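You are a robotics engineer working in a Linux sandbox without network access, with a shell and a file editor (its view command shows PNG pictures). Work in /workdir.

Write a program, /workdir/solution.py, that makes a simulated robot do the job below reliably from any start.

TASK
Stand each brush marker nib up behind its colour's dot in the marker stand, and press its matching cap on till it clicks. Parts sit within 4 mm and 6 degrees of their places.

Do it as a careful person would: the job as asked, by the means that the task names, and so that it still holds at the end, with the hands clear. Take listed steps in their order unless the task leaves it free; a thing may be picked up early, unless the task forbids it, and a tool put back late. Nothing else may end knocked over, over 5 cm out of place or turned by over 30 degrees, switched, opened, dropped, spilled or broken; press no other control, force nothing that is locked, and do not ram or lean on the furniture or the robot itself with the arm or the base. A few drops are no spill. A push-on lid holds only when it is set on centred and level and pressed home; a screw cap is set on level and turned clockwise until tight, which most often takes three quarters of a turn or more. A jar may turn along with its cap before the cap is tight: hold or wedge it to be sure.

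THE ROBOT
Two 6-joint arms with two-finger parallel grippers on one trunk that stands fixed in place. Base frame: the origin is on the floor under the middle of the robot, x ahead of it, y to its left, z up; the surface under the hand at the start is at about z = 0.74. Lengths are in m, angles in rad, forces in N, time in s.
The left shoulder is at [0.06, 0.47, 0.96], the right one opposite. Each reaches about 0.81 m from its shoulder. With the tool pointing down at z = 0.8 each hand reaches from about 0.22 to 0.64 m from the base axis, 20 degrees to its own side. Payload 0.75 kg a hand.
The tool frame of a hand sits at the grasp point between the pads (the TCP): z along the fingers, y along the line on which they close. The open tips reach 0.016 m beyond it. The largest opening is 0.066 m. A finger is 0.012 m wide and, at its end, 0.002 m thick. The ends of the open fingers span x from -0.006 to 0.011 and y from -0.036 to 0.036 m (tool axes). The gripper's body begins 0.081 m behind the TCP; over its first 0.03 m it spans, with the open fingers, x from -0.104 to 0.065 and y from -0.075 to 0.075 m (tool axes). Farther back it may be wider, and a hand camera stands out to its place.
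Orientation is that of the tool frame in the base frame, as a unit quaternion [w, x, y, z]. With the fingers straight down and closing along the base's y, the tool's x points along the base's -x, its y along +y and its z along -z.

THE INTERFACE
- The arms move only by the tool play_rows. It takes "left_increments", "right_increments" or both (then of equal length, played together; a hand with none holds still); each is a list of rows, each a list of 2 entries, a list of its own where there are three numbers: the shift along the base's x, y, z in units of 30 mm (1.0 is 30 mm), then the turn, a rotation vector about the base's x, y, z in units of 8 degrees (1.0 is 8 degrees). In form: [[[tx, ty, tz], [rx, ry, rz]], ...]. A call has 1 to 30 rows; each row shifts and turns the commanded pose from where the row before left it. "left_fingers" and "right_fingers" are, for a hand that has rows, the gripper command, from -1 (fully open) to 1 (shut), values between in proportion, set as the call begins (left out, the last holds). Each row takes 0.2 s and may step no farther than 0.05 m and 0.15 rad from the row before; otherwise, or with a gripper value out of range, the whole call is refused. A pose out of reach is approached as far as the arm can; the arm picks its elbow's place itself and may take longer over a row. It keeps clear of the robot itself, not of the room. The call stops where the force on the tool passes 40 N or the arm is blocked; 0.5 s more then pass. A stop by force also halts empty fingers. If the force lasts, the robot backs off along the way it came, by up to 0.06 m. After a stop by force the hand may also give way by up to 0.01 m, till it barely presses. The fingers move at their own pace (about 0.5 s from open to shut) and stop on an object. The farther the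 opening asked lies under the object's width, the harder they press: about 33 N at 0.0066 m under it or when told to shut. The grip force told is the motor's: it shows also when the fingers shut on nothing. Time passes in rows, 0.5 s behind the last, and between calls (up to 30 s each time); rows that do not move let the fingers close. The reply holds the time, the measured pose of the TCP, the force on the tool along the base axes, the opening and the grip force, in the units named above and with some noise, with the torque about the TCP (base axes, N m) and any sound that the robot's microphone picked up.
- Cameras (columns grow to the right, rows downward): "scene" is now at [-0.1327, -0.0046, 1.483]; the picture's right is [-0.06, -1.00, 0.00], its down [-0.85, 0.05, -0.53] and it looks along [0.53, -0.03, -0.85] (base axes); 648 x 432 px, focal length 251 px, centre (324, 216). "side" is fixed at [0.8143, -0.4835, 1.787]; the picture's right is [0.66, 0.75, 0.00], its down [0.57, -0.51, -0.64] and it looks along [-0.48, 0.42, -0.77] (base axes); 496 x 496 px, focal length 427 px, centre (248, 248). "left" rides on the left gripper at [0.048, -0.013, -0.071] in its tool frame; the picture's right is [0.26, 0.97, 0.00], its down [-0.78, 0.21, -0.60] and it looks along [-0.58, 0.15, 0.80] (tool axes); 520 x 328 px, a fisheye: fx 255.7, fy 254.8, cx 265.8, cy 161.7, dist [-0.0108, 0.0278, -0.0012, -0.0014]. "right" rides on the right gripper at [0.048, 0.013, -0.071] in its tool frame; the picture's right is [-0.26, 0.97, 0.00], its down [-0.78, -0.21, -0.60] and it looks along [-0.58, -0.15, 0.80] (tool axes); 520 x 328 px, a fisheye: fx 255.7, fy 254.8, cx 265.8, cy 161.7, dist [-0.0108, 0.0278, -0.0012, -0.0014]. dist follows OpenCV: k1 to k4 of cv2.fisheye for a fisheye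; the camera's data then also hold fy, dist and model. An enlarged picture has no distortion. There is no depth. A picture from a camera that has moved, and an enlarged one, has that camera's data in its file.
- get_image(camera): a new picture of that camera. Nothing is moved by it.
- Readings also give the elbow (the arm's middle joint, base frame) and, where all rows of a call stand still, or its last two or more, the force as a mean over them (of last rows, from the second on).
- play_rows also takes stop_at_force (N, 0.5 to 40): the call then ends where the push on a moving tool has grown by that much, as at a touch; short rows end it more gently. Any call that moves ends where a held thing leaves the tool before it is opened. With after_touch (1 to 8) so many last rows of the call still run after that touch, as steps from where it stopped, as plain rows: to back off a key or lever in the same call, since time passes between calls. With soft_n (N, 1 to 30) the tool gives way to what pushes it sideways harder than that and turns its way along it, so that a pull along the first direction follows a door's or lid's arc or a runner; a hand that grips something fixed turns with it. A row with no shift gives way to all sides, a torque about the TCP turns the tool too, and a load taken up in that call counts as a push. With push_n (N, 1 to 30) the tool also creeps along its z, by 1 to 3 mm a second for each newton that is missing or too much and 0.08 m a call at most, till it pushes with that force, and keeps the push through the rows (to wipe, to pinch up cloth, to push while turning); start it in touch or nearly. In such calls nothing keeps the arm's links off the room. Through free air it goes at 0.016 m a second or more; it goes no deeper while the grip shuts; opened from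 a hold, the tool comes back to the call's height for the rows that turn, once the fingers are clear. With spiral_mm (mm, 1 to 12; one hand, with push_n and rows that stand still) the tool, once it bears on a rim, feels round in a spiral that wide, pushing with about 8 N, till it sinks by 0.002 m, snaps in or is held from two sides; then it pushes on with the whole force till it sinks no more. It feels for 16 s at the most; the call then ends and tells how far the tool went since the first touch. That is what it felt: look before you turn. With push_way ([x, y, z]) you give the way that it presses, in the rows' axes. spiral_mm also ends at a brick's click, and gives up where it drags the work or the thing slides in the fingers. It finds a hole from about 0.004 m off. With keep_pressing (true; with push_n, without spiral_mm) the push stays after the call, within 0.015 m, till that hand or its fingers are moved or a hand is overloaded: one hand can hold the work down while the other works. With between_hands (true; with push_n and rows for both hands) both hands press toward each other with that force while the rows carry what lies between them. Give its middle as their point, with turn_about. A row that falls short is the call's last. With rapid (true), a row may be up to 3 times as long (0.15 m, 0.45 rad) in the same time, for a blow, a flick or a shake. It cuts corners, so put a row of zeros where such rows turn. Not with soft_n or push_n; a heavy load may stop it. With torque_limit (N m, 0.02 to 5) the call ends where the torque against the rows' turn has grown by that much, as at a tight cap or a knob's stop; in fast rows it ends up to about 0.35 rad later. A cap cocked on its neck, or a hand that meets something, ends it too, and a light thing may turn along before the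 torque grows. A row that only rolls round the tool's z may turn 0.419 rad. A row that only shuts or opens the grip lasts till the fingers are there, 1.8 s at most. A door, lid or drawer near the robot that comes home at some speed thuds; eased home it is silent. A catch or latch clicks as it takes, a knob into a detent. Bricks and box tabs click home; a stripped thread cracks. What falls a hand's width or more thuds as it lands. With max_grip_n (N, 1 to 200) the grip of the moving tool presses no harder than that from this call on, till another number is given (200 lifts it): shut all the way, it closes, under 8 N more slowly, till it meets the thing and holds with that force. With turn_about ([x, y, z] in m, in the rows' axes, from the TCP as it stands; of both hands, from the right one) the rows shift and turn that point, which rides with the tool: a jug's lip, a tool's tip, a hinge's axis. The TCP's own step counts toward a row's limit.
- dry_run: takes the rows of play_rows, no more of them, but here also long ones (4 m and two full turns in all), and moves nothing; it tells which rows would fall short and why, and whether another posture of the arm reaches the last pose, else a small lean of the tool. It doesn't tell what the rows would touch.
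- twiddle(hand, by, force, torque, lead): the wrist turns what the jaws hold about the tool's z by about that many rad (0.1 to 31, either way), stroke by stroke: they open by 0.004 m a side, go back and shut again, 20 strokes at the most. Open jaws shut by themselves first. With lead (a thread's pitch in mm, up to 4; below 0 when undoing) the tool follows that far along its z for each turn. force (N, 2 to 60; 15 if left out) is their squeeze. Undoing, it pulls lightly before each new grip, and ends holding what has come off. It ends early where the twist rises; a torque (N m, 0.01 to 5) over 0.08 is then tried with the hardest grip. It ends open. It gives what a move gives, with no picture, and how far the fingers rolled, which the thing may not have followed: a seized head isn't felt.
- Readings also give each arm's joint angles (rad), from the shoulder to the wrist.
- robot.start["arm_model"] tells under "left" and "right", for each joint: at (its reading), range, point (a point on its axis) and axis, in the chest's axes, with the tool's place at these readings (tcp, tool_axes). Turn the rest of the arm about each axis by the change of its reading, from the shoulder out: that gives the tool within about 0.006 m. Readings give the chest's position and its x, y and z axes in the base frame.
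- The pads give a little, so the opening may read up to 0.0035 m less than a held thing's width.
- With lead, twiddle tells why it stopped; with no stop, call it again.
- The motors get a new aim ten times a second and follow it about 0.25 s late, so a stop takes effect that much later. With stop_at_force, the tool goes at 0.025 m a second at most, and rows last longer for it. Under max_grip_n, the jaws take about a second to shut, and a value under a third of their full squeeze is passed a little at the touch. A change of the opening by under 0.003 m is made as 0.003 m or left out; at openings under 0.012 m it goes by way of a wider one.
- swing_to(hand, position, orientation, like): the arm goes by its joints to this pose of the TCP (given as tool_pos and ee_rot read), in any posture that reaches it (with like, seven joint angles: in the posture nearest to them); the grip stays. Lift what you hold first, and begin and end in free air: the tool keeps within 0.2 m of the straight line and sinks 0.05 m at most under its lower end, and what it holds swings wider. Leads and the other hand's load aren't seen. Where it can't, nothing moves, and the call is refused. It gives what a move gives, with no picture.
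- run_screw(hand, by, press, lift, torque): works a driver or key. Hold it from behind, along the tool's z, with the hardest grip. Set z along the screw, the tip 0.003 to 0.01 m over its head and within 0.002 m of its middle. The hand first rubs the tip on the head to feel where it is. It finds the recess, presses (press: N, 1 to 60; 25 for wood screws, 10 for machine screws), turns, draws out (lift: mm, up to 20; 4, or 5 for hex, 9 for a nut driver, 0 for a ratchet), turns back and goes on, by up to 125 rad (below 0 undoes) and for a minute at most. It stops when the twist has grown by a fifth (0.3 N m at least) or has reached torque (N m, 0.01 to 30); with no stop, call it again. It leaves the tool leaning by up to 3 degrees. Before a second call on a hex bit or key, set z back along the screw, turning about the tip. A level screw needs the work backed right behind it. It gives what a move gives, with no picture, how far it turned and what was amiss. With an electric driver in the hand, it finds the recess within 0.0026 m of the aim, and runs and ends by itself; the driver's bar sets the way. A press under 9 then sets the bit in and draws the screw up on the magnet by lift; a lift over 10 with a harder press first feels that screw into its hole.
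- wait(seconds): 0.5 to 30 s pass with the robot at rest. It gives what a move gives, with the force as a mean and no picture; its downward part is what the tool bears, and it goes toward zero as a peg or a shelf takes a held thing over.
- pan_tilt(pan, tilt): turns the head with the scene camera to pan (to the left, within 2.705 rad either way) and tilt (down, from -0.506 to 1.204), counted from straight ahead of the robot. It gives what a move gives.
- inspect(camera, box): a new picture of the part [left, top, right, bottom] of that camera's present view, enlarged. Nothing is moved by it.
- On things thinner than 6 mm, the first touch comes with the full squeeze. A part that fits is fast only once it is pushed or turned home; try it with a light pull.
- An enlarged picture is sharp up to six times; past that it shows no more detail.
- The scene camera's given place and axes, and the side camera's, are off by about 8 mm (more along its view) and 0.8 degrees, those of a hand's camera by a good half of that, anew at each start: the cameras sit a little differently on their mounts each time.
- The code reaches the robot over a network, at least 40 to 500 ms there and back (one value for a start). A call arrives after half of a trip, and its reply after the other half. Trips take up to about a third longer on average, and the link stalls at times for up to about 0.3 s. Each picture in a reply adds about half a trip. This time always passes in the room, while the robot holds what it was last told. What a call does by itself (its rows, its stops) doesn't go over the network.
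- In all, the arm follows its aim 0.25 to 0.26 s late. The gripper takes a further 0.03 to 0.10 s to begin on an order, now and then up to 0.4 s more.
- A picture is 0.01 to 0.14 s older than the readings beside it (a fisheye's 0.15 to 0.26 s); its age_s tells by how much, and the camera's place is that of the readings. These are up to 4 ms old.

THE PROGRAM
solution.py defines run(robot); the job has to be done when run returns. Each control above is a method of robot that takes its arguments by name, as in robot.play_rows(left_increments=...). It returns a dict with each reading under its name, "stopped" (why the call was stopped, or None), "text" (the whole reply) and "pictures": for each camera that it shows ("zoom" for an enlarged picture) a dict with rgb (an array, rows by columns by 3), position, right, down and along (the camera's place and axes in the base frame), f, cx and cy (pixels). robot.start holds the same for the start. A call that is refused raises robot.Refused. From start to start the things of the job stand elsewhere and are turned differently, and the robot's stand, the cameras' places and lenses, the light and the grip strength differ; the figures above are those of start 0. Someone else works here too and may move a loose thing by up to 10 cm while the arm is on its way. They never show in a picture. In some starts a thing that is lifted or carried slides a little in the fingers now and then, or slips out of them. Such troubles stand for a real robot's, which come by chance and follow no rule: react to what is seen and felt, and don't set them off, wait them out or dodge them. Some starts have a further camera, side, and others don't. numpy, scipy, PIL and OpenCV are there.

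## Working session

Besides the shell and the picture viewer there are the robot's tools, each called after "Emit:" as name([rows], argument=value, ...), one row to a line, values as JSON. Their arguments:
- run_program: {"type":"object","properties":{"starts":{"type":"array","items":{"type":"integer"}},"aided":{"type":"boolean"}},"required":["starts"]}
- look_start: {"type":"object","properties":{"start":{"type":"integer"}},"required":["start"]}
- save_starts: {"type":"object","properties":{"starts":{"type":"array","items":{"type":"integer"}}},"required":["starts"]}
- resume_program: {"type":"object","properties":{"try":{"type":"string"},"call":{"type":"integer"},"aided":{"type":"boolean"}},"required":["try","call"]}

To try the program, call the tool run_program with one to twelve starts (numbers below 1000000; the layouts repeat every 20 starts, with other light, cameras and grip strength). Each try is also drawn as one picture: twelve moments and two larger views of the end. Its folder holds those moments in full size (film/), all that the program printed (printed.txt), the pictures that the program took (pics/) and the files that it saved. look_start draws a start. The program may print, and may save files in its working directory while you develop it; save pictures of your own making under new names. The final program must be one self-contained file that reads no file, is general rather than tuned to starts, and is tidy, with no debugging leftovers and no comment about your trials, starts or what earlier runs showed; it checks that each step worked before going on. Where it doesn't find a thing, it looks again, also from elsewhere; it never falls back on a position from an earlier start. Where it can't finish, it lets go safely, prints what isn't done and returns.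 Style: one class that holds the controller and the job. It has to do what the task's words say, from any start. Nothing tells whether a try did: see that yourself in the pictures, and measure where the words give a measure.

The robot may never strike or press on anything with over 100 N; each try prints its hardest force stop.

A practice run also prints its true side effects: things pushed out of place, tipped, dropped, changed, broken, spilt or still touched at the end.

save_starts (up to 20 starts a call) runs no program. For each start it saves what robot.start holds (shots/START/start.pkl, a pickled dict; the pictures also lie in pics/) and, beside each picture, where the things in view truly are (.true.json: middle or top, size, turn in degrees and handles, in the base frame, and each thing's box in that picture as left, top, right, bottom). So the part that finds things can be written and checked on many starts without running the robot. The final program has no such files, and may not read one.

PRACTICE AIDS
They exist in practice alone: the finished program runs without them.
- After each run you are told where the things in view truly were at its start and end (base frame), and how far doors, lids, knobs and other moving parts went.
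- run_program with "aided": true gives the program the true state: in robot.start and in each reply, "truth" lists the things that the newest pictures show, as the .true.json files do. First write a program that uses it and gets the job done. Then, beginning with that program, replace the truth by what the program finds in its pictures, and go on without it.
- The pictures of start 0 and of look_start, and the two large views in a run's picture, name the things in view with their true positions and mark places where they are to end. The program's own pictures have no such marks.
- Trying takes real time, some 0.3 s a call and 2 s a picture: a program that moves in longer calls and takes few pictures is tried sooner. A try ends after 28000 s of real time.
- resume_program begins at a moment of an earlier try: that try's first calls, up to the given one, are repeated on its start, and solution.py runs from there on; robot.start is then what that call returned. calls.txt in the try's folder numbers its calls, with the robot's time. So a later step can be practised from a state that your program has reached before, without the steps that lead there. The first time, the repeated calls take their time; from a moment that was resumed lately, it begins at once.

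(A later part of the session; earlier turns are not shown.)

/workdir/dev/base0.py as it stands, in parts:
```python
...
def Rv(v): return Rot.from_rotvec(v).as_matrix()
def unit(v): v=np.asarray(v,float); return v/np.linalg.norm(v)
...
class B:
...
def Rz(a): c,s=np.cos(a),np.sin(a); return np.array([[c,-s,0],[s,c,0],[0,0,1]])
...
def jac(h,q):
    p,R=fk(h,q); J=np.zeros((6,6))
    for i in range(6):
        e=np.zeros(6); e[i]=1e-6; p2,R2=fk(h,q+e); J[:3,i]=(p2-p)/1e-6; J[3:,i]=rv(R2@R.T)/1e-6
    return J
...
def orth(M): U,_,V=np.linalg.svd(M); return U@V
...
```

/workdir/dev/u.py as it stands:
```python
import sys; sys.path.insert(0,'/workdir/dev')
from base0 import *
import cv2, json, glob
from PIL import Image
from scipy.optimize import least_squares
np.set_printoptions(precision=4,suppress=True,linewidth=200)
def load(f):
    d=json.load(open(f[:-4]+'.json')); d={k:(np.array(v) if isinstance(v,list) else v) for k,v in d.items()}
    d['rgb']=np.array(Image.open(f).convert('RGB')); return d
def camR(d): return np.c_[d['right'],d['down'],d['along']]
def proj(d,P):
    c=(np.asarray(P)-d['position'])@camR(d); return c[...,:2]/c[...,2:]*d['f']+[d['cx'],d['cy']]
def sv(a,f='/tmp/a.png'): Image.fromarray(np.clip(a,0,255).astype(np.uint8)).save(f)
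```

View /tmp/a.png

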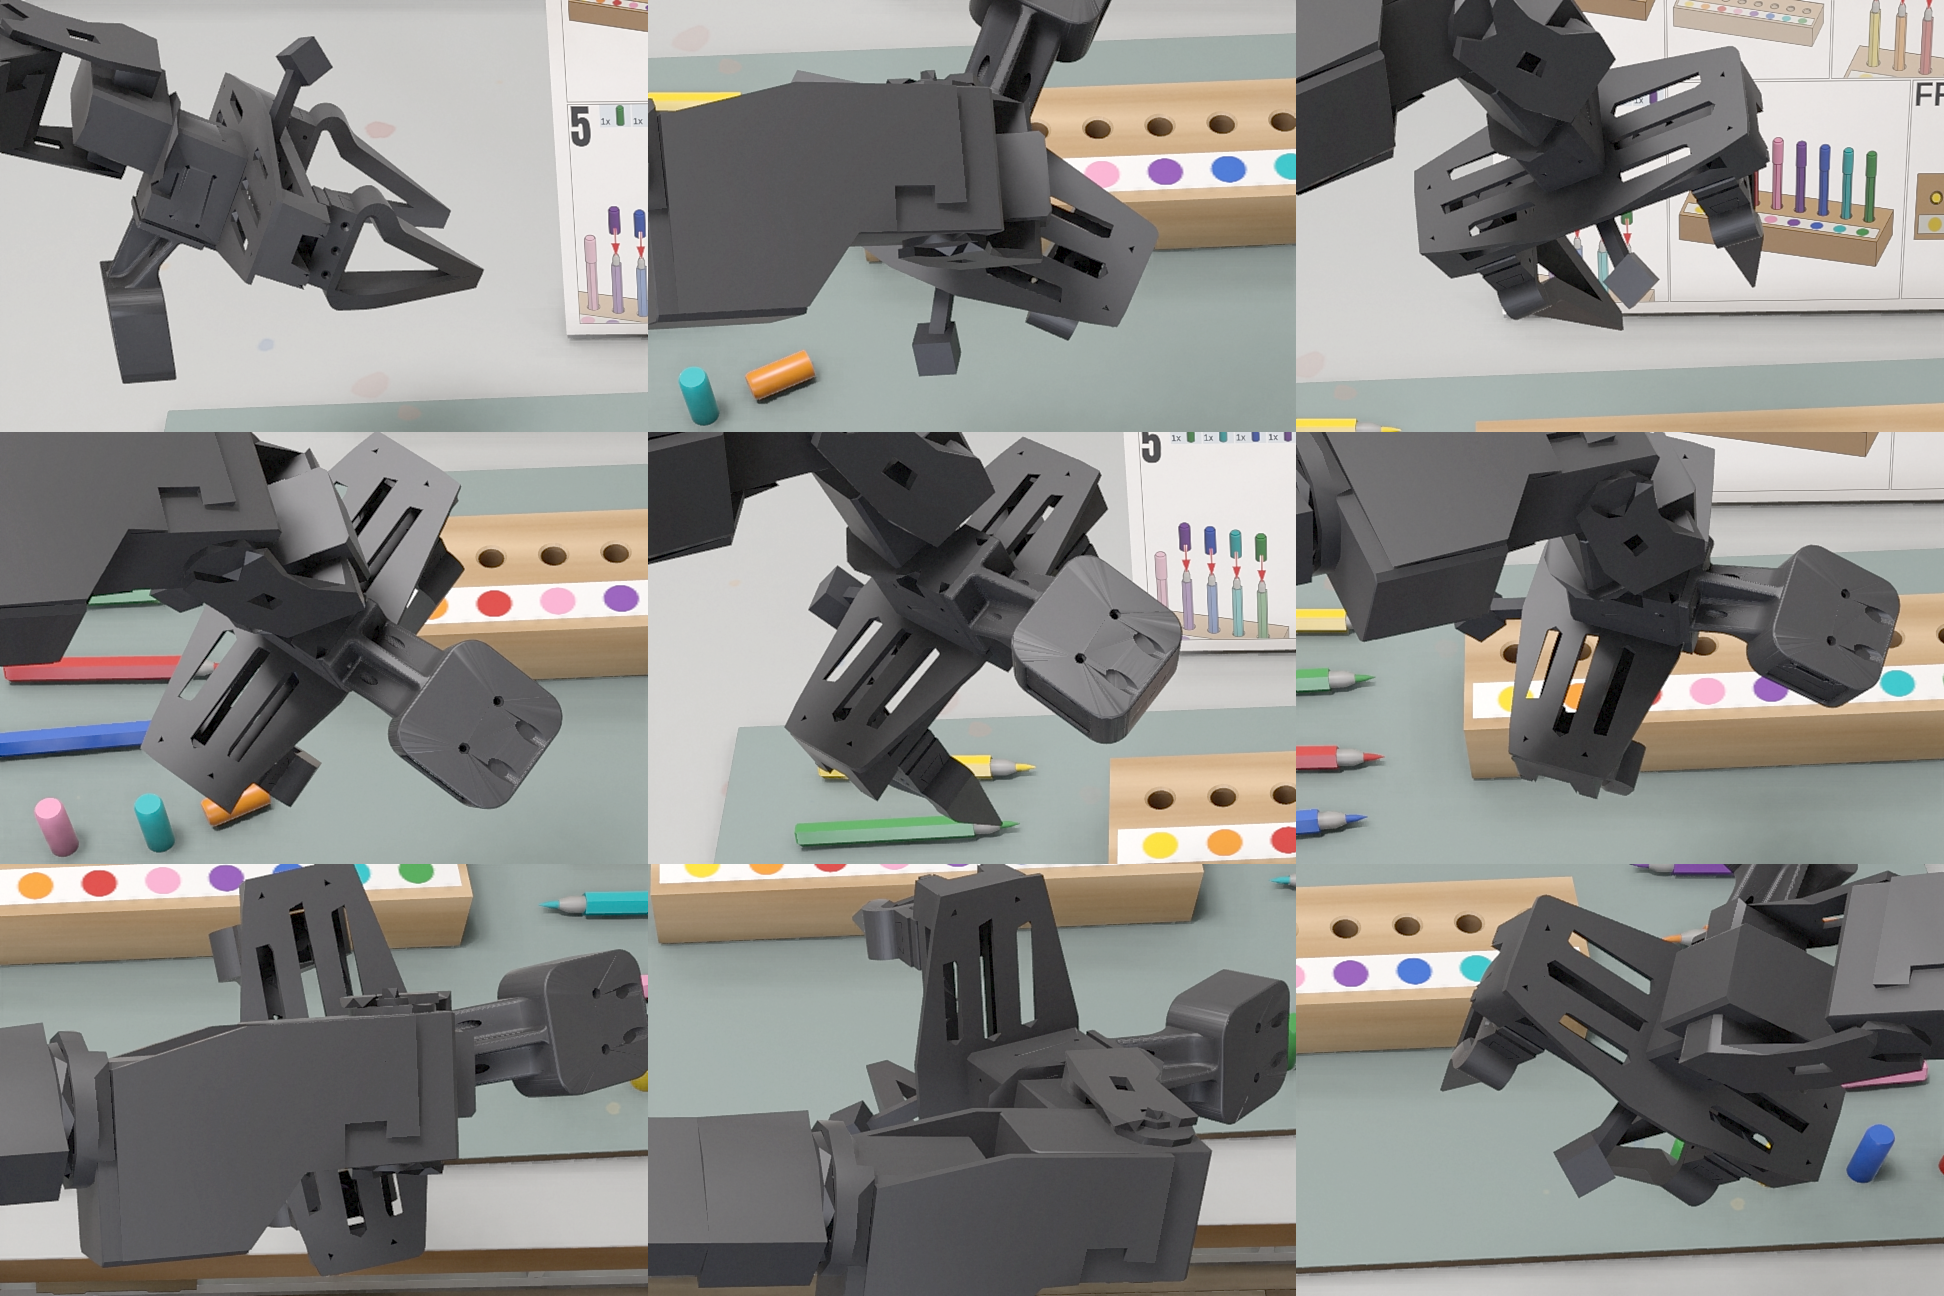

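View /tmp/b.png

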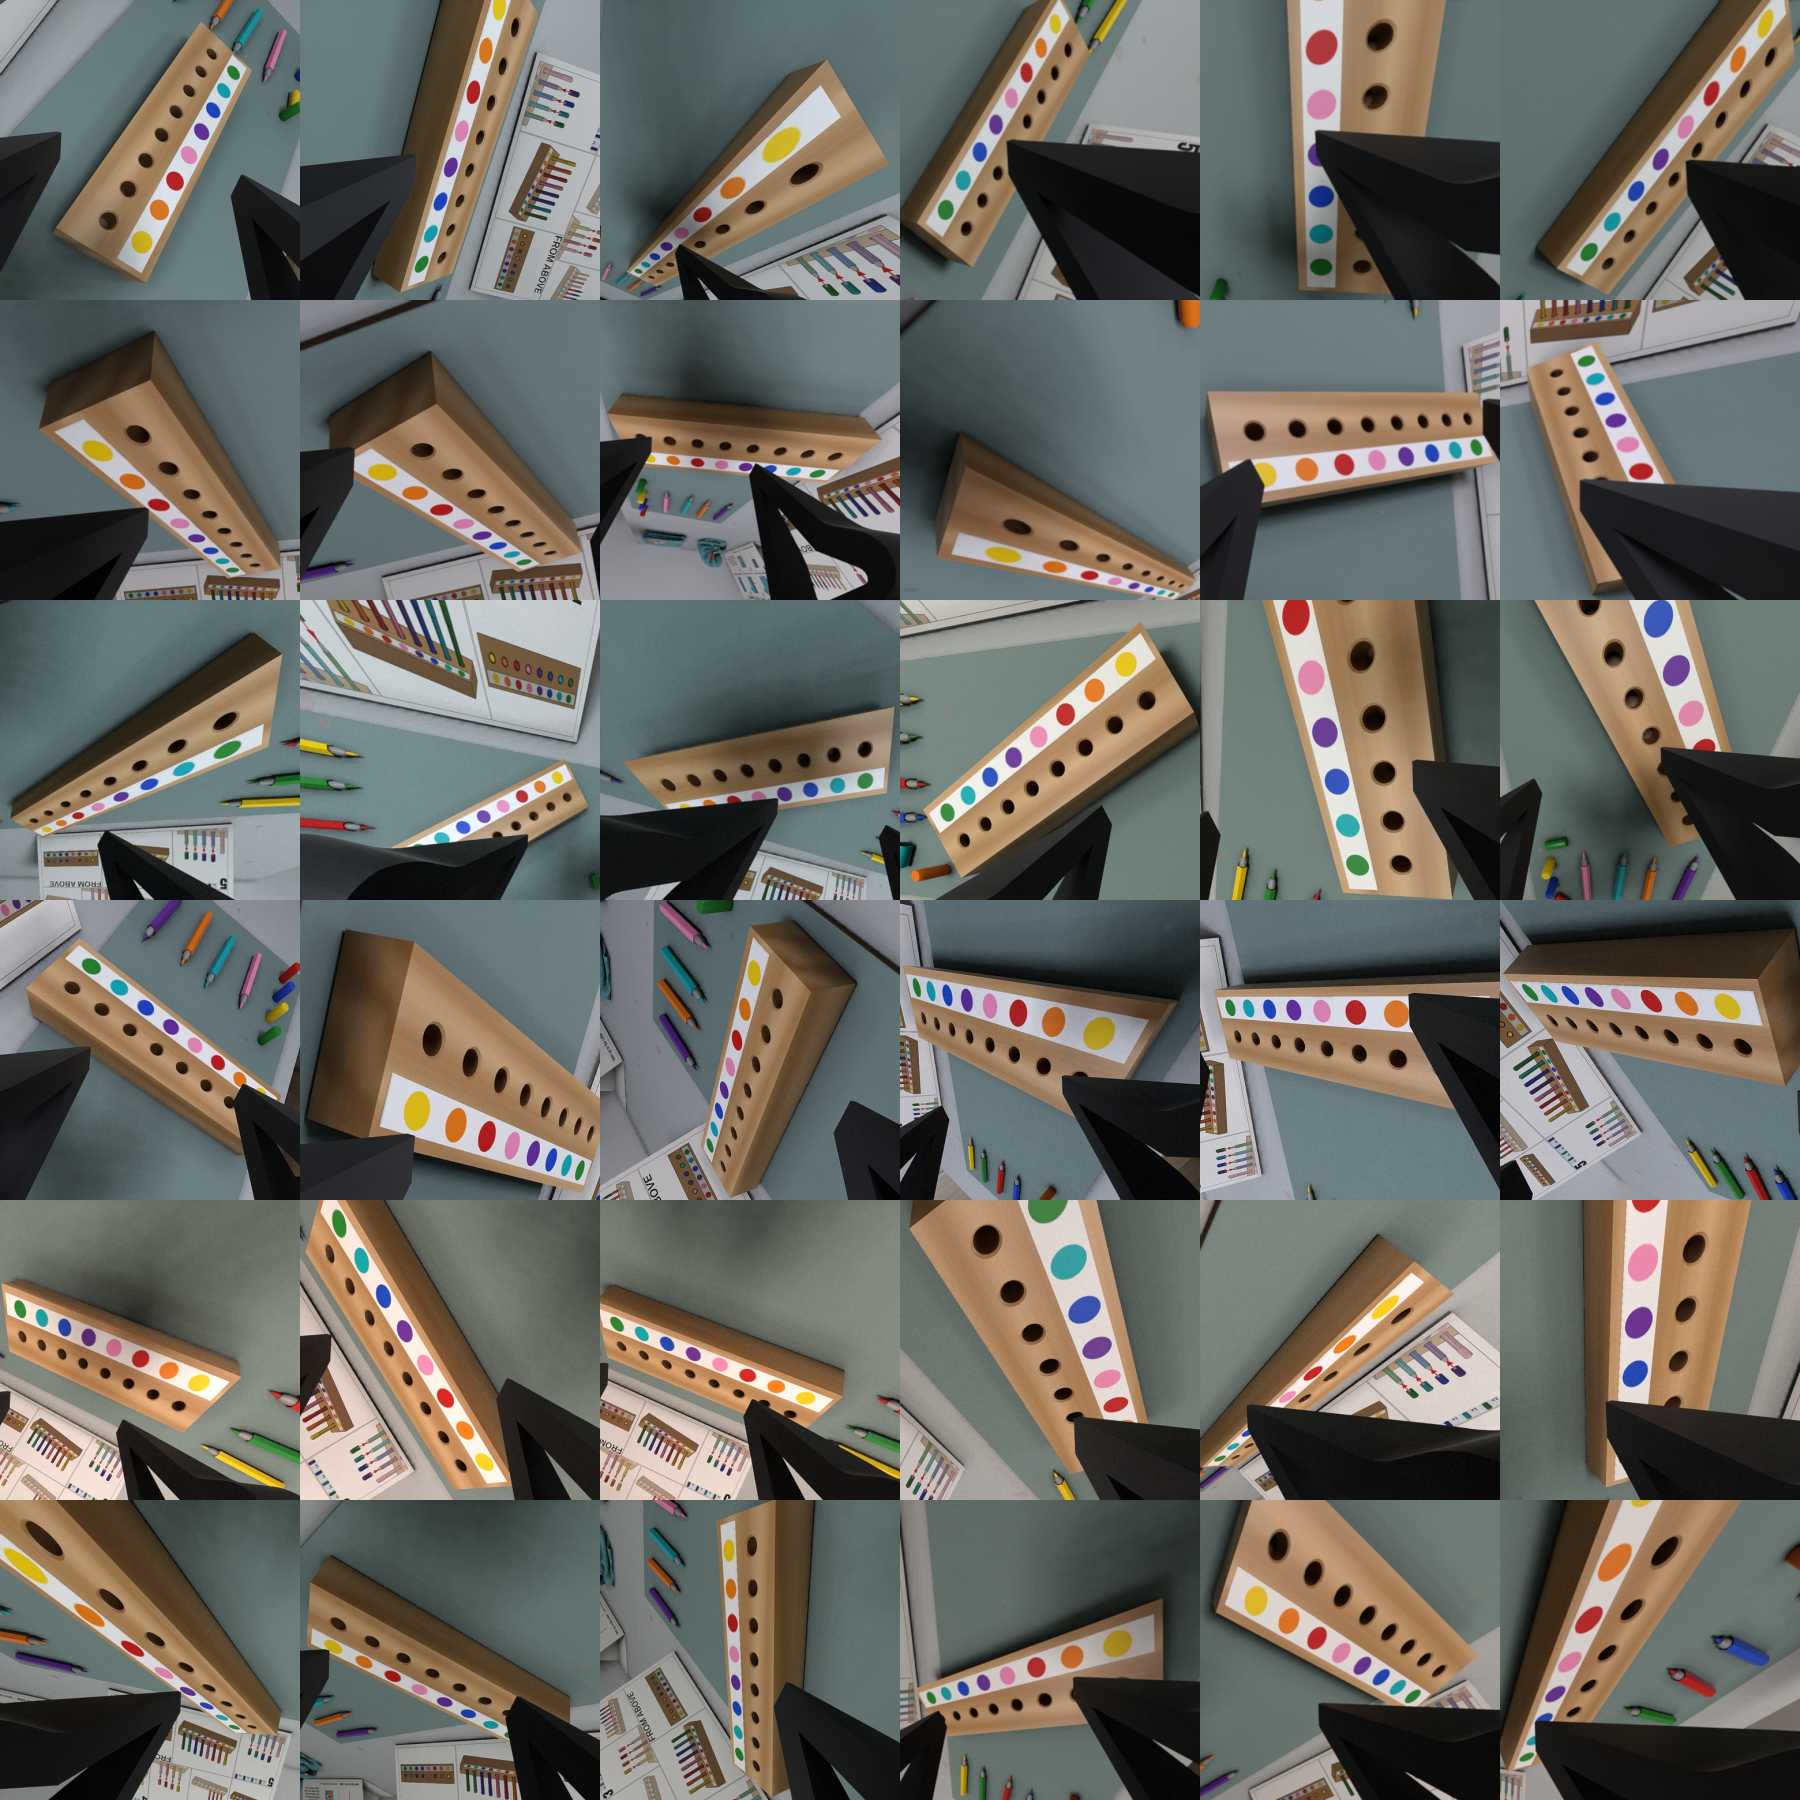

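```bash
cd /workdir; cat > dev/v0.py <<'E'
from u import *
from types import SimpleNamespace as NS
COL=('yellow','orange','red','pink','purple','blue','teal','green')
WOOD,GREY,DARK=8,9,10
def classify(rgb):
    hsv=cv2.cvtColor(rgb,cv2.COLOR_RGB2HSV); h,s,v=hsv[...,0],hsv[...,1],hsv[...,2]
    lab=np.full(h.shape,GREY,np.uint8)
    lab[(h>10)&(h<50)&(s>0.25)]=WOOD
    for i,(a,b,smin) in enumerate([(41,70,.62),(14,36,.72),(345,372,.6),(305,348,.25),(252,295,.42),(210,248,.55),(168,200,.55),(95,150,.42)]):
        lab[((h-a)%360<b-a)&(s>smin)&((s<0.62) if i==3 else True)]=i
    lab[v<22]=DARK
    return lab
def view(d,wb=np.ones(3)):
    rgb=cv2.GaussianBlur(d['rgb'].astype(np.float32),(0,0),0.8)*wb.astype(np.float32)
    return NS(rgb=rgb,lab=classify(rgb),f=d['f'],c=np.array([d['cx'],d['cy']])-0.5,p=np.array(d['position']),R=orth(camR(d)))
def pr(v,X):
    c=(X-v.p)@v.R; return c[...,:2]/np.maximum(c[...,2:],1e-3)*v.f+v.c
def ray(v,uv):
    d=np.concatenate([(uv-v.c)/v.f,np.ones(uv.shape[:-1]+(1,))],-1)@v.R.T; return d/np.linalg.norm(d,axis=-1,keepdims=True)
XS=(np.arange(8)-3.5)*0.036
G=dict(hy=0.012,hz=-0.002,hr=0.0075,dy=-0.024,dr=0.010,sy0=-0.037,sy1=-0.011,sx=0.15,sz=0.0003,L=0.155,W=0.045,H=0.044)
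def stand_model(G=G):
    X=[];N=[];K=[];T=[]
    a=np.arange(12)*np.pi/6; n=np.c_[np.cos(a),np.sin(a),0*a]
    def add(x,n,k,t=None):
        n=np.broadcast_to(n,x.shape); X.append(x);N.append(n);K.append(np.full(len(x),k));T.append(np.cross([0,0,1],n) if t is None else np.broadcast_to(t,x.shape))
    for i,x in enumerate(XS):
        add(np.array([x,G['dy'],G['sz']])+G['dr']*n,n,i)
        add(np.array([x,G['hy'],G['hz']])+G['hr']*n,n,8)
    ln=lambda a,b,k:np.linspace(a,b,k+2)[1:-1]
    for sg,y in((-1,G['sy0']),(1,G['sy1'])):
        add(ln([-.15,y,G['sz']],[.15,y,G['sz']],24),[0,sg,0],9)
        add(ln([sg*G['sx'],-.037,G['sz']],[sg*G['sx'],-.011,G['sz']],4),[sg,0,0],9)
        for z,k in((0,10),(-G['H'],11)):
            add(ln([-.155,sg*G['W'],z],[.155,sg*G['W'],z],24),[0,sg,0],k)
            add(ln([sg*G['L'],-.045,z],[sg*G['L'],.045,z],10),[sg,0,0],k)
        for s2 in(-1,1): add(ln([sg*G['L'],s2*G['W'],0],[sg*G['L'],s2*G['W'],-.036],6),np.array([sg,s2,0])*.7071,12,[0,0,1.])
    return [np.concatenate(x) for x in(X,N,T,K)]
def profiles(v,uv,n,reach):
    t=np.arange(-reach-4,reach+5,dtype=np.float32); g=(uv[:,None]+n[:,None]*t[:,None]).astype(np.float32)
    P=cv2.remap(v.rgb,g[...,0],g[...,1],cv2.INTER_LINEAR,borderMode=cv2.BORDER_REPLICATE)
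    H,W=v.lab.shape; ok=(g[...,0]>=0)&(g[...,0]<=W-1)&(g[...,1]>=0)&(g[...,1]<=H-1)
    return P,ok
def edge_search(v,uv,n,reach,test):
    P,ok=profiles(v,uv,n,reach); lab=classify(P)
    A,Bc=P[:,1:-7],P[:,7:-1]; good=test(lab[:,1:-7],lab[:,7:-1],A,Bc)&ok[:,1:-7]&ok[:,7:-1]
    grad=np.linalg.norm(P[:,5:-3]-P[:,3:-5],axis=-1)
    sc=grad*good/(1+(np.arange(-reach,reach+1)/reach)**2); k=sc.argmax(1); i=np.arange(len(uv))
    w=P[i[:,None],k[:,None]+np.arange(1,8)]; d=w[:,-1]-w[:,0]
    m=np.einsum('nkc,nc->nk',w-w[:,:1],d)/np.maximum((d*d).sum(1),1)[:,None]
    off=k-reach+(3.5-m.sum(1))
    return off,(sc[i,k]>4)&(np.abs(3.5-m.sum(1))<1.0)&(np.linalg.norm(d,axis=1)>18)
SM=stand_model()
def stand_edges(v,c,Rs,reach):
    X,N,T,K=SM; e=(v.p-c)@Rs-X; face=(e*N).sum(1)
    vis=np.ones(len(K),bool)
    vis[K==10]=face[K==10]<0; vis[K==11]=face[K==11]>0.03
    vis[K==12]=(e[:,0]*N[:,0]*e[:,1]*N[:,1]<0)[K==12]
    vis[K==8]=(face<0.6*e[:,2])[K==8]
    Xw=c+X@Rs.T; uv=pr(v,Xw); t=pr(v,Xw+1e-4*T@Rs.T)-uv; o=pr(v,Xw+1e-4*N@Rs.T)-uv
    n=np.c_[t[:,1],-t[:,0]]; n/=np.linalg.norm(n,axis=1,keepdims=True)+1e-12; s=(n*o).sum(1); n*=np.sign(s)[:,None]
    H,W=v.lab.shape
    vis&=(uv[:,0]>2)&(uv[:,0]<W-3)&(uv[:,1]>2)&(uv[:,1]<H-3)&(np.abs(s)*10>np.where(K<10,0.45,0))&((Xw-v.p)@v.R[:,2]>0.02)
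    idx=np.nonzero(vis)[0]; k=K[idx][:,None]
    if len(idx)==0: return idx,uv[:0],n[:0]
    def test(a,b,A,B):
        va,vb=A.max(-1),B.max(-1)
        return np.where(k<8,(a==k)&(b==GREY)&(B.min(-1)>np.maximum(0.62*va,80)),np.where(k==8,(b==WOOD)&(va<0.6*vb)&(A[...,0]>A[...,2]+2)&((a>=8)|(a==1)),np.where(k==9,(a==GREY)&(b==WOOD)&(A.min(-1)>0.8*vb),(a==WOOD)&(b==GREY)&(vb>np.where(k==11,25,55)))))
    off,ok=edge_search(v,uv[idx],n[idx],reach,test)
    idx=idx[ok]; return idx,uv[idx]+n[idx]*off[ok,None],n[idx]
def find_dots(v,c,Rs,tol=0.25):
    D=c+np.c_[XS,XS*0-0.024,XS*0]@Rs.T; cand=[]
    for i in range(8):
        if (D[i]-v.p)@v.R[:,2]<0.02: continue
        u=pr(v,D[i]); ar=np.pi*abs(np.linalg.det([pr(v,D[i]+0.01*Rs[:,0])-u,pr(v,D[i]+0.01*Rs[:,1])-u]))
        n,l,st,ce=cv2.connectedComponentsWithStats((v.lab==i).astype(np.uint8))
        for j in range(1,n):
            x,y,w,h,a=st[j]
            if not 0.3*ar<a<2.5*ar or a<12 or x==0 or y==0 or x+w>=l.shape[1] or y+h>=l.shape[0]: continue
            r=ray(v,ce[j])
            if np.linalg.norm(r-unit(D[i]-v.p))>tol: continue
            sl=np.s_[max(y-4,0):y+h+4,max(x-4,0):x+w+4]; m=(l[sl]==j).astype(np.uint8)
            ring=cv2.dilate(m,np.ones((7,7)))>cv2.dilate(m,np.ones((5,5)))
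            if ((v.lab[sl][ring]==GREY)&(v.rgb[sl][ring].min(-1)>0.65*v.rgb[sl][m>0].max(-1).mean())).mean()>0.5 and (v.rgb[sl][ring].max(-1)<50).mean()<0.05: cand.append((i,ce[j],r))
    best=[]
    for i,ce,r in cand:
        d=r-unit(D[i]-v.p); S={}
        for k,c2,r2 in cand:
            e=np.linalg.norm(r2-unit(D[k]-v.p)-d)
            if e<0.09 and (k not in S or e<S[k][0]): S[k]=(e,c2)
        if len(S)>len(best): best=[(k,x[1]) for k,x in S.items()]
    return D[[k for k,_ in best]],np.array([u for _,u in best])
def moved(v,x): return NS(**{**v.__dict__,'p':v.p+x[:3],'R':Rv(x[3:])@v.R})
def pnp(v,c,Rs,sp=0.012,sr=0.06):
    D,U=find_dots(v,c,Rs)
    if len(D)<3: return None
    w=np.r_[[1/sp]*3,[1/sr]*3]
    x=least_squares(lambda x:np.r_[(pr(moved(v,x),D)-U).ravel(),x*w],np.zeros(6),loss='soft_l1',f_scale=2).x
    for reach in(14,8,4,3):
        idx,U,n=stand_edges(moved(v,x),c,Rs,reach); X=c+SM[0][idx]@Rs.T
        s=least_squares(lambda x:np.r_[((pr(moved(v,x),X)-U)*n).sum(1),x*w*0.3],x,loss='cauchy',f_scale=reach/6,x_scale=1/w); x=s.x
    return NS(v=moved(v,x),x=x,idx=idx,U=U,n=n,res=s.fun[:-6],cov=np.linalg.inv(s.jac.T@s.jac))
E
cat > /tmp/g.py <<'E'
import sys; sys.path.insert(0,'dev')
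from v0 import *
np.set_printoptions(precision=1)
out={}
for s in (0,1,2,5,7,16):
    L=pickle.load(open(f'runs/006_start{s}/log.pkl','rb'))
    st=[t for t in L[0]['truth'] if t['name']=='marker stand'][0]; c=np.array(st['centre'])+[0,0,0.022]; Rs=Rz(np.radians(st['yaw']))
    out[s]=[]; ims=[]
    for d in L:
        if d['tag'] in('cal','stand'):
            v=view(d['pics']['zoom']); r=pnp(v,c,Rs)
            if r is None: print(s,'fail'); continue
            if s==7: print(s,d['cam'],len(r.idx),'%.2f'%np.median(np.abs(r.res)),r.x[:3]*1000,np.degrees(r.x[3:]),np.sqrt(np.diag(r.cov))*1000)
            im=v.rgb.copy()
            for u,e in zip(r.U,r.res): cv2.circle(im,(int(u[0]+.5),int(u[1]+.5)),2,(0,255,0) if abs(e)<0.7 else (255,0,0),-1)
            ims.append(im)
            r.v.rgb=r.v.lab=v.rgb=v.lab=None
            out[s].append(NS(cam=d['cam'],state=d['state'],nom=v,c=c,Rs=Rs,**r.__dict__))
    if s==7: sv(np.vstack([np.hstack(ims[1+i*3:4+i*3]) for i in range(2)]))
pickle.dump(out,open('/tmp/cal.pkl','wb'))
E
time python3 /tmp/g.py
```

```text
1 fail
1 fail
2 fail
7 scene 287 0.13 [ 6.7  4.8 -6.5] [-0.2  0.6 -0.2] [1.8 3.3 1.8 2.6 2.6 2.4]
7 left 282 0.13 [ 4.8 15.9  9.2] [-2.4  2.3  3.6] [1.1 0.3 0.7 1.5 4.5 0.8]
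7 left 170 0.17 [-3.9  5.2  4. ] [-2.2  2.4  3. ] [0.8 1.3 1.1 2.7 3.9 3.3]
7 left 319 0.12 [0.5 7.4 8.7] [-2.6  2.4  2.8] [1.  0.6 0.5 1.9 4.1 1. ]
7 left 212 0.15 [-2.2  7.   2.6] [-2.3  2.5  3.2] [0.6 0.5 1.1 1.9 2.7 1.8]
7 left 213 0.17 [-1.1  5.9  5.2] [-2.6  2.3  3.2] [0.8 0.5 1.  2.3 3.5 1.3]
7 left 182 0.14 [-1.   6.5  2.4] [-2.6  2.1  2.7] [0.5 0.6 0.9 2.2 2.9 1.7]
7 left 216 0.22 [-1.2  5.   1.4] [-1.8  2.4  2.1] [0.5 1.4 0.8 2.  2.3 3.3]
7 left 270 0.22 [-1.3  3.9 -0.9] [-1.7  2.   1.6] [0.6 1.1 0.9 1.5 2.9 2.6]
7 left 246 0.13 [-3.5  5.1  2.9] [-2.3  2.3  2.4] [0.7 0.8 0.7 1.8 2.8 2. ]
7 left 293 0.16 [-2.5  5.9  5.7] [-2.6  2.4  3.3] [0.7 0.5 0.8 1.3 2.7 1.3]
7 left 255 0.13 [-1.3  4.3  5.8] [-1.9  2.5  2.9] [0.6 0.8 0.6 1.5 2.6 1.8]
7 left 257 0.23 [-3.9  5.1  2.9] [-1.8  2.2  2.9] [0.6 1.1 0.9 1.5 3.  2.7]
7 left 251 0.13 [0.4 8.  6.1] [-2.1  2.7  3.4] [0.4 0.6 0.5 1.2 2.3 1.6]
7 left 254 0.13 [ 4.1  8.9 10. ] [-1.9  1.6  3.9] [0.8 0.3 0.7 1.2 3.  0.8]
7 left 249 0.19 [2.  9.3 4.5] [-1.8  2.1  4.5] [0.8 0.5 1.  1.3 2.3 1.6]
7 left 290 0.15 [-2.7  6.8  5.1] [-3.   1.9  3.4] [0.6 0.3 0.6 1.1 2.6 0.8]
7 left 286 0.13 [1.3 6.8 3.7] [-3.   2.1  2.2] [1.3 0.4 0.4 1.7 5.9 0.6]
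7 left 240 0.13 [1.6 5.9 4.6] [-2.8  2.   2.4] [1.7 0.5 0.5 2.  6.4 0.7]
7 left 276 0.13 [2.5 7.8 4.5] [-2.7  2.7  2.2] [1.1 0.5 0.2 1.9 5.6 0.8]
7 left 208 0.15 [-2.6 10.2 -0.6] [-2.3  2.6  2.9] [0.6 0.7 1.  2.2 2.5 2.1]
7 left 213 0.14 [-2.3  4.7  6.3] [-2.   2.3  3.5] [0.6 0.8 0.8 1.7 2.7 2. ]
7 left 231 0.12 [ 3.6 17.4  6.3] [-2.5  2.5  3.8] [0.9 0.3 0.9 1.8 4.3 1. ]
7 left 261 0.12 [-1.2  6.2  6.2] [-2.3  2.5  2.9] [0.8 0.9 0.8 2.  3.5 1.9]
7 left 172 0.16 [-0.9  2.7  6.2] [-1.4  2.6  2.7] [0.8 1.2 1.  2.1 3.3 2.3]
7 left 264 0.16 [ 5.9 12.3 11.1] [-2.   2.5  4. ] [0.9 0.4 0.7 1.7 3.1 0.8]
7 left 279 0.16 [3.3 9.7 7.5] [-2.   1.6  4.2] [0.6 0.2 0.7 1.1 2.6 0.8]
7 left 260 0.11 [-4.9  4.8  6.1] [-2.9  2.   3.4] [0.7 0.4 1.1 1.4 2.6 1.4]
7 left 237 0.13 [-2.8  6.6  3.9] [-2.4  2.4  2.9] [0.5 0.7 0.6 1.8 3.  2.2]
7 left 232 0.18 [-0.2  6.5  5.9] [-2.2  2.6  3.2] [0.7 0.9 0.9 2.3 3.9 2.6]
7 left 275 0.15 [-3.3  5.   2.2] [-2.4  2.4  2.9] [0.8 0.6 1.  1.5 2.8 1.4]
7 right 263 0.16 [-4.7  1.4  2.3] [ 0.8 -0.3  0.1] [0.6 0.9 0.7 1.3 2.4 1.9]
7 right 271 0.13 [-0.9 -1.1 -1. ] [-0.9 -0.3 -0.9] [0.6 0.3 0.8 1.3 2.4 1.1]
7 right 205 0.13 [ 1.6 -0.1  0.8] [ 0.1 -0.9 -0.8] [0.9 0.4 0.6 1.9 4.1 0.7]
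7 right 279 0.16 [2.7 0.5 2.6] [ 0.3 -0.7 -0.6] [0.6 0.2 0.6 1.5 2.6 0.7]
7 right 250 0.17 [-0.4  1.3  2.9] [ 1.5 -0.7  0.3] [0.7 0.7 0.9 1.2 2.4 1.6]
7 right 269 0.13 [ 1.9  0.5 -0.4] [-0.2 -0.7 -1. ] [0.8 0.2 0.4 1.3 3.8 0.5]
7 right 228 0.14 [-6.1  4.3  2.3] [1.1 0.9 1.1] [0.6 1.1 0.7 2.3 2.6 2.1]
7 right 284 0.13 [-5.4  3.9  3.6] [1.6 0.5 1.5] [0.9 1.  0.8 2.  3.3 1.9]
7 right 187 0.17 [-1.   0.2 -0. ] [ 1.1 -1.6 -0.3] [0.7 1.1 1.1 3.4 3.6 2.1]
7 right 284 0.12 [-1.3  0.5  0.2] [ 0.4 -1.2 -0.5] [0.5 0.4 0.5 1.6 3.  1. ]
7 right 203 0.19 [-3.9  1.9  1.8] [ 1.5 -0.1  0.9] [1.  1.1 1.1 2.  2.6 3.1]
7 right 270 0.12 [-2.5  0.3  1.5] [ 1.1 -1.4  0. ] [0.6 0.9 0.7 1.6 2.6 1.8]
7 right 190 0.32 [-5.8  2.   1.6] [ 1.1 -0.9 -0.2] [0.8 0.9 1.3 1.8 4.2 2.5]
7 right 278 0.13 [1.  1.1 0.6] [-0.7  0.8 -0.1] [1.  0.3 0.5 1.3 4.2 0.5]
7 right 227 0.15 [-2.1 -0.7 -0.8] [-1.3  0.1 -0.6] [0.6 0.4 0.8 1.4 2.6 1.4]
7 right 255 0.16 [-6.3  3.1  1.3] [ 1.  -0.5  0.3] [0.5 0.5 0.7 1.6 2.4 1.3]
7 right 198 0.16 [-5.1  3.1  2.4] [ 1.1 -0.4  0.1] [0.6 1.  0.8 2.  2.4 2.5]
7 right 278 0.12 [2.4 1.1 0.9] [-0.4  0.6 -0.4] [1.  0.2 0.4 1.1 4.1 0.5]
7 right 259 0.12 [-2.6  0.7 -0.9] [-0.9 -0.5 -0.6] [0.5 0.3 0.5 1.3 2.7 1. ]
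7 right 251 0.13 [2.4 2.1 1.6] [-0.1  0.2 -0.3] [0.7 0.2 0.4 1.  3.2 0.5]
7 right 256 0.24 [-6.1  1.9  1.1] [ 1.1 -0.3  0.4] [0.5 0.9 0.7 1.5 2.8 2.3]
7 right 264 0.24 [-6.   1.8  1.5] [1.2 0.4 0.8] [0.6 1.3 1.  1.6 3.4 3.3]
7 right 133 0.16 [-4.2  3.9  0.9] [ 0.5 -0.8 -0.5] [0.7 1.3 1.1 3.8 3.3 2.3]
7 right 159 0.13 [-0.6  1.9  0. ] [-1.4  0.1 -0.5] [1.5 0.9 1.3 4.1 5.3 1.1]
7 right 241 0.12 [-2.9  1.1  2.6] [ 1.4 -1.2  1.3] [0.6 0.9 0.7 2.1 2.8 2.1]
7 right 191 0.12 [0.7 1.5 1.3] [ 0.7 -1.2 -0.5] [1.  0.6 0.8 2.7 4.9 1. ]
7 right 201 0.14 [-6.3  4.3  1.9] [1.3 0.5 0.9] [0.6 1.1 0.8 2.6 2.7 2.3]
7 right 238 0.13 [-2.9  4.9  3.9] [ 1.4 -0.4  0.3] [1.4 0.6 0.4 2.  5.8 0.9]
7 right 247 0.12 [ 0.6  0.1 -0.3] [-0.9 -0.7 -0.8] [0.8 0.4 0.6 1.6 3.  0.8]
7 right 259 0.15 [ 2.4 -0.5  1.6] [-0.3 -0.4 -0.9] [0.5 0.2 0.5 1.2 2.3 0.7]
16 fail
real	0m23.927s
user	0m24.326s
sys	0m1.094s
```

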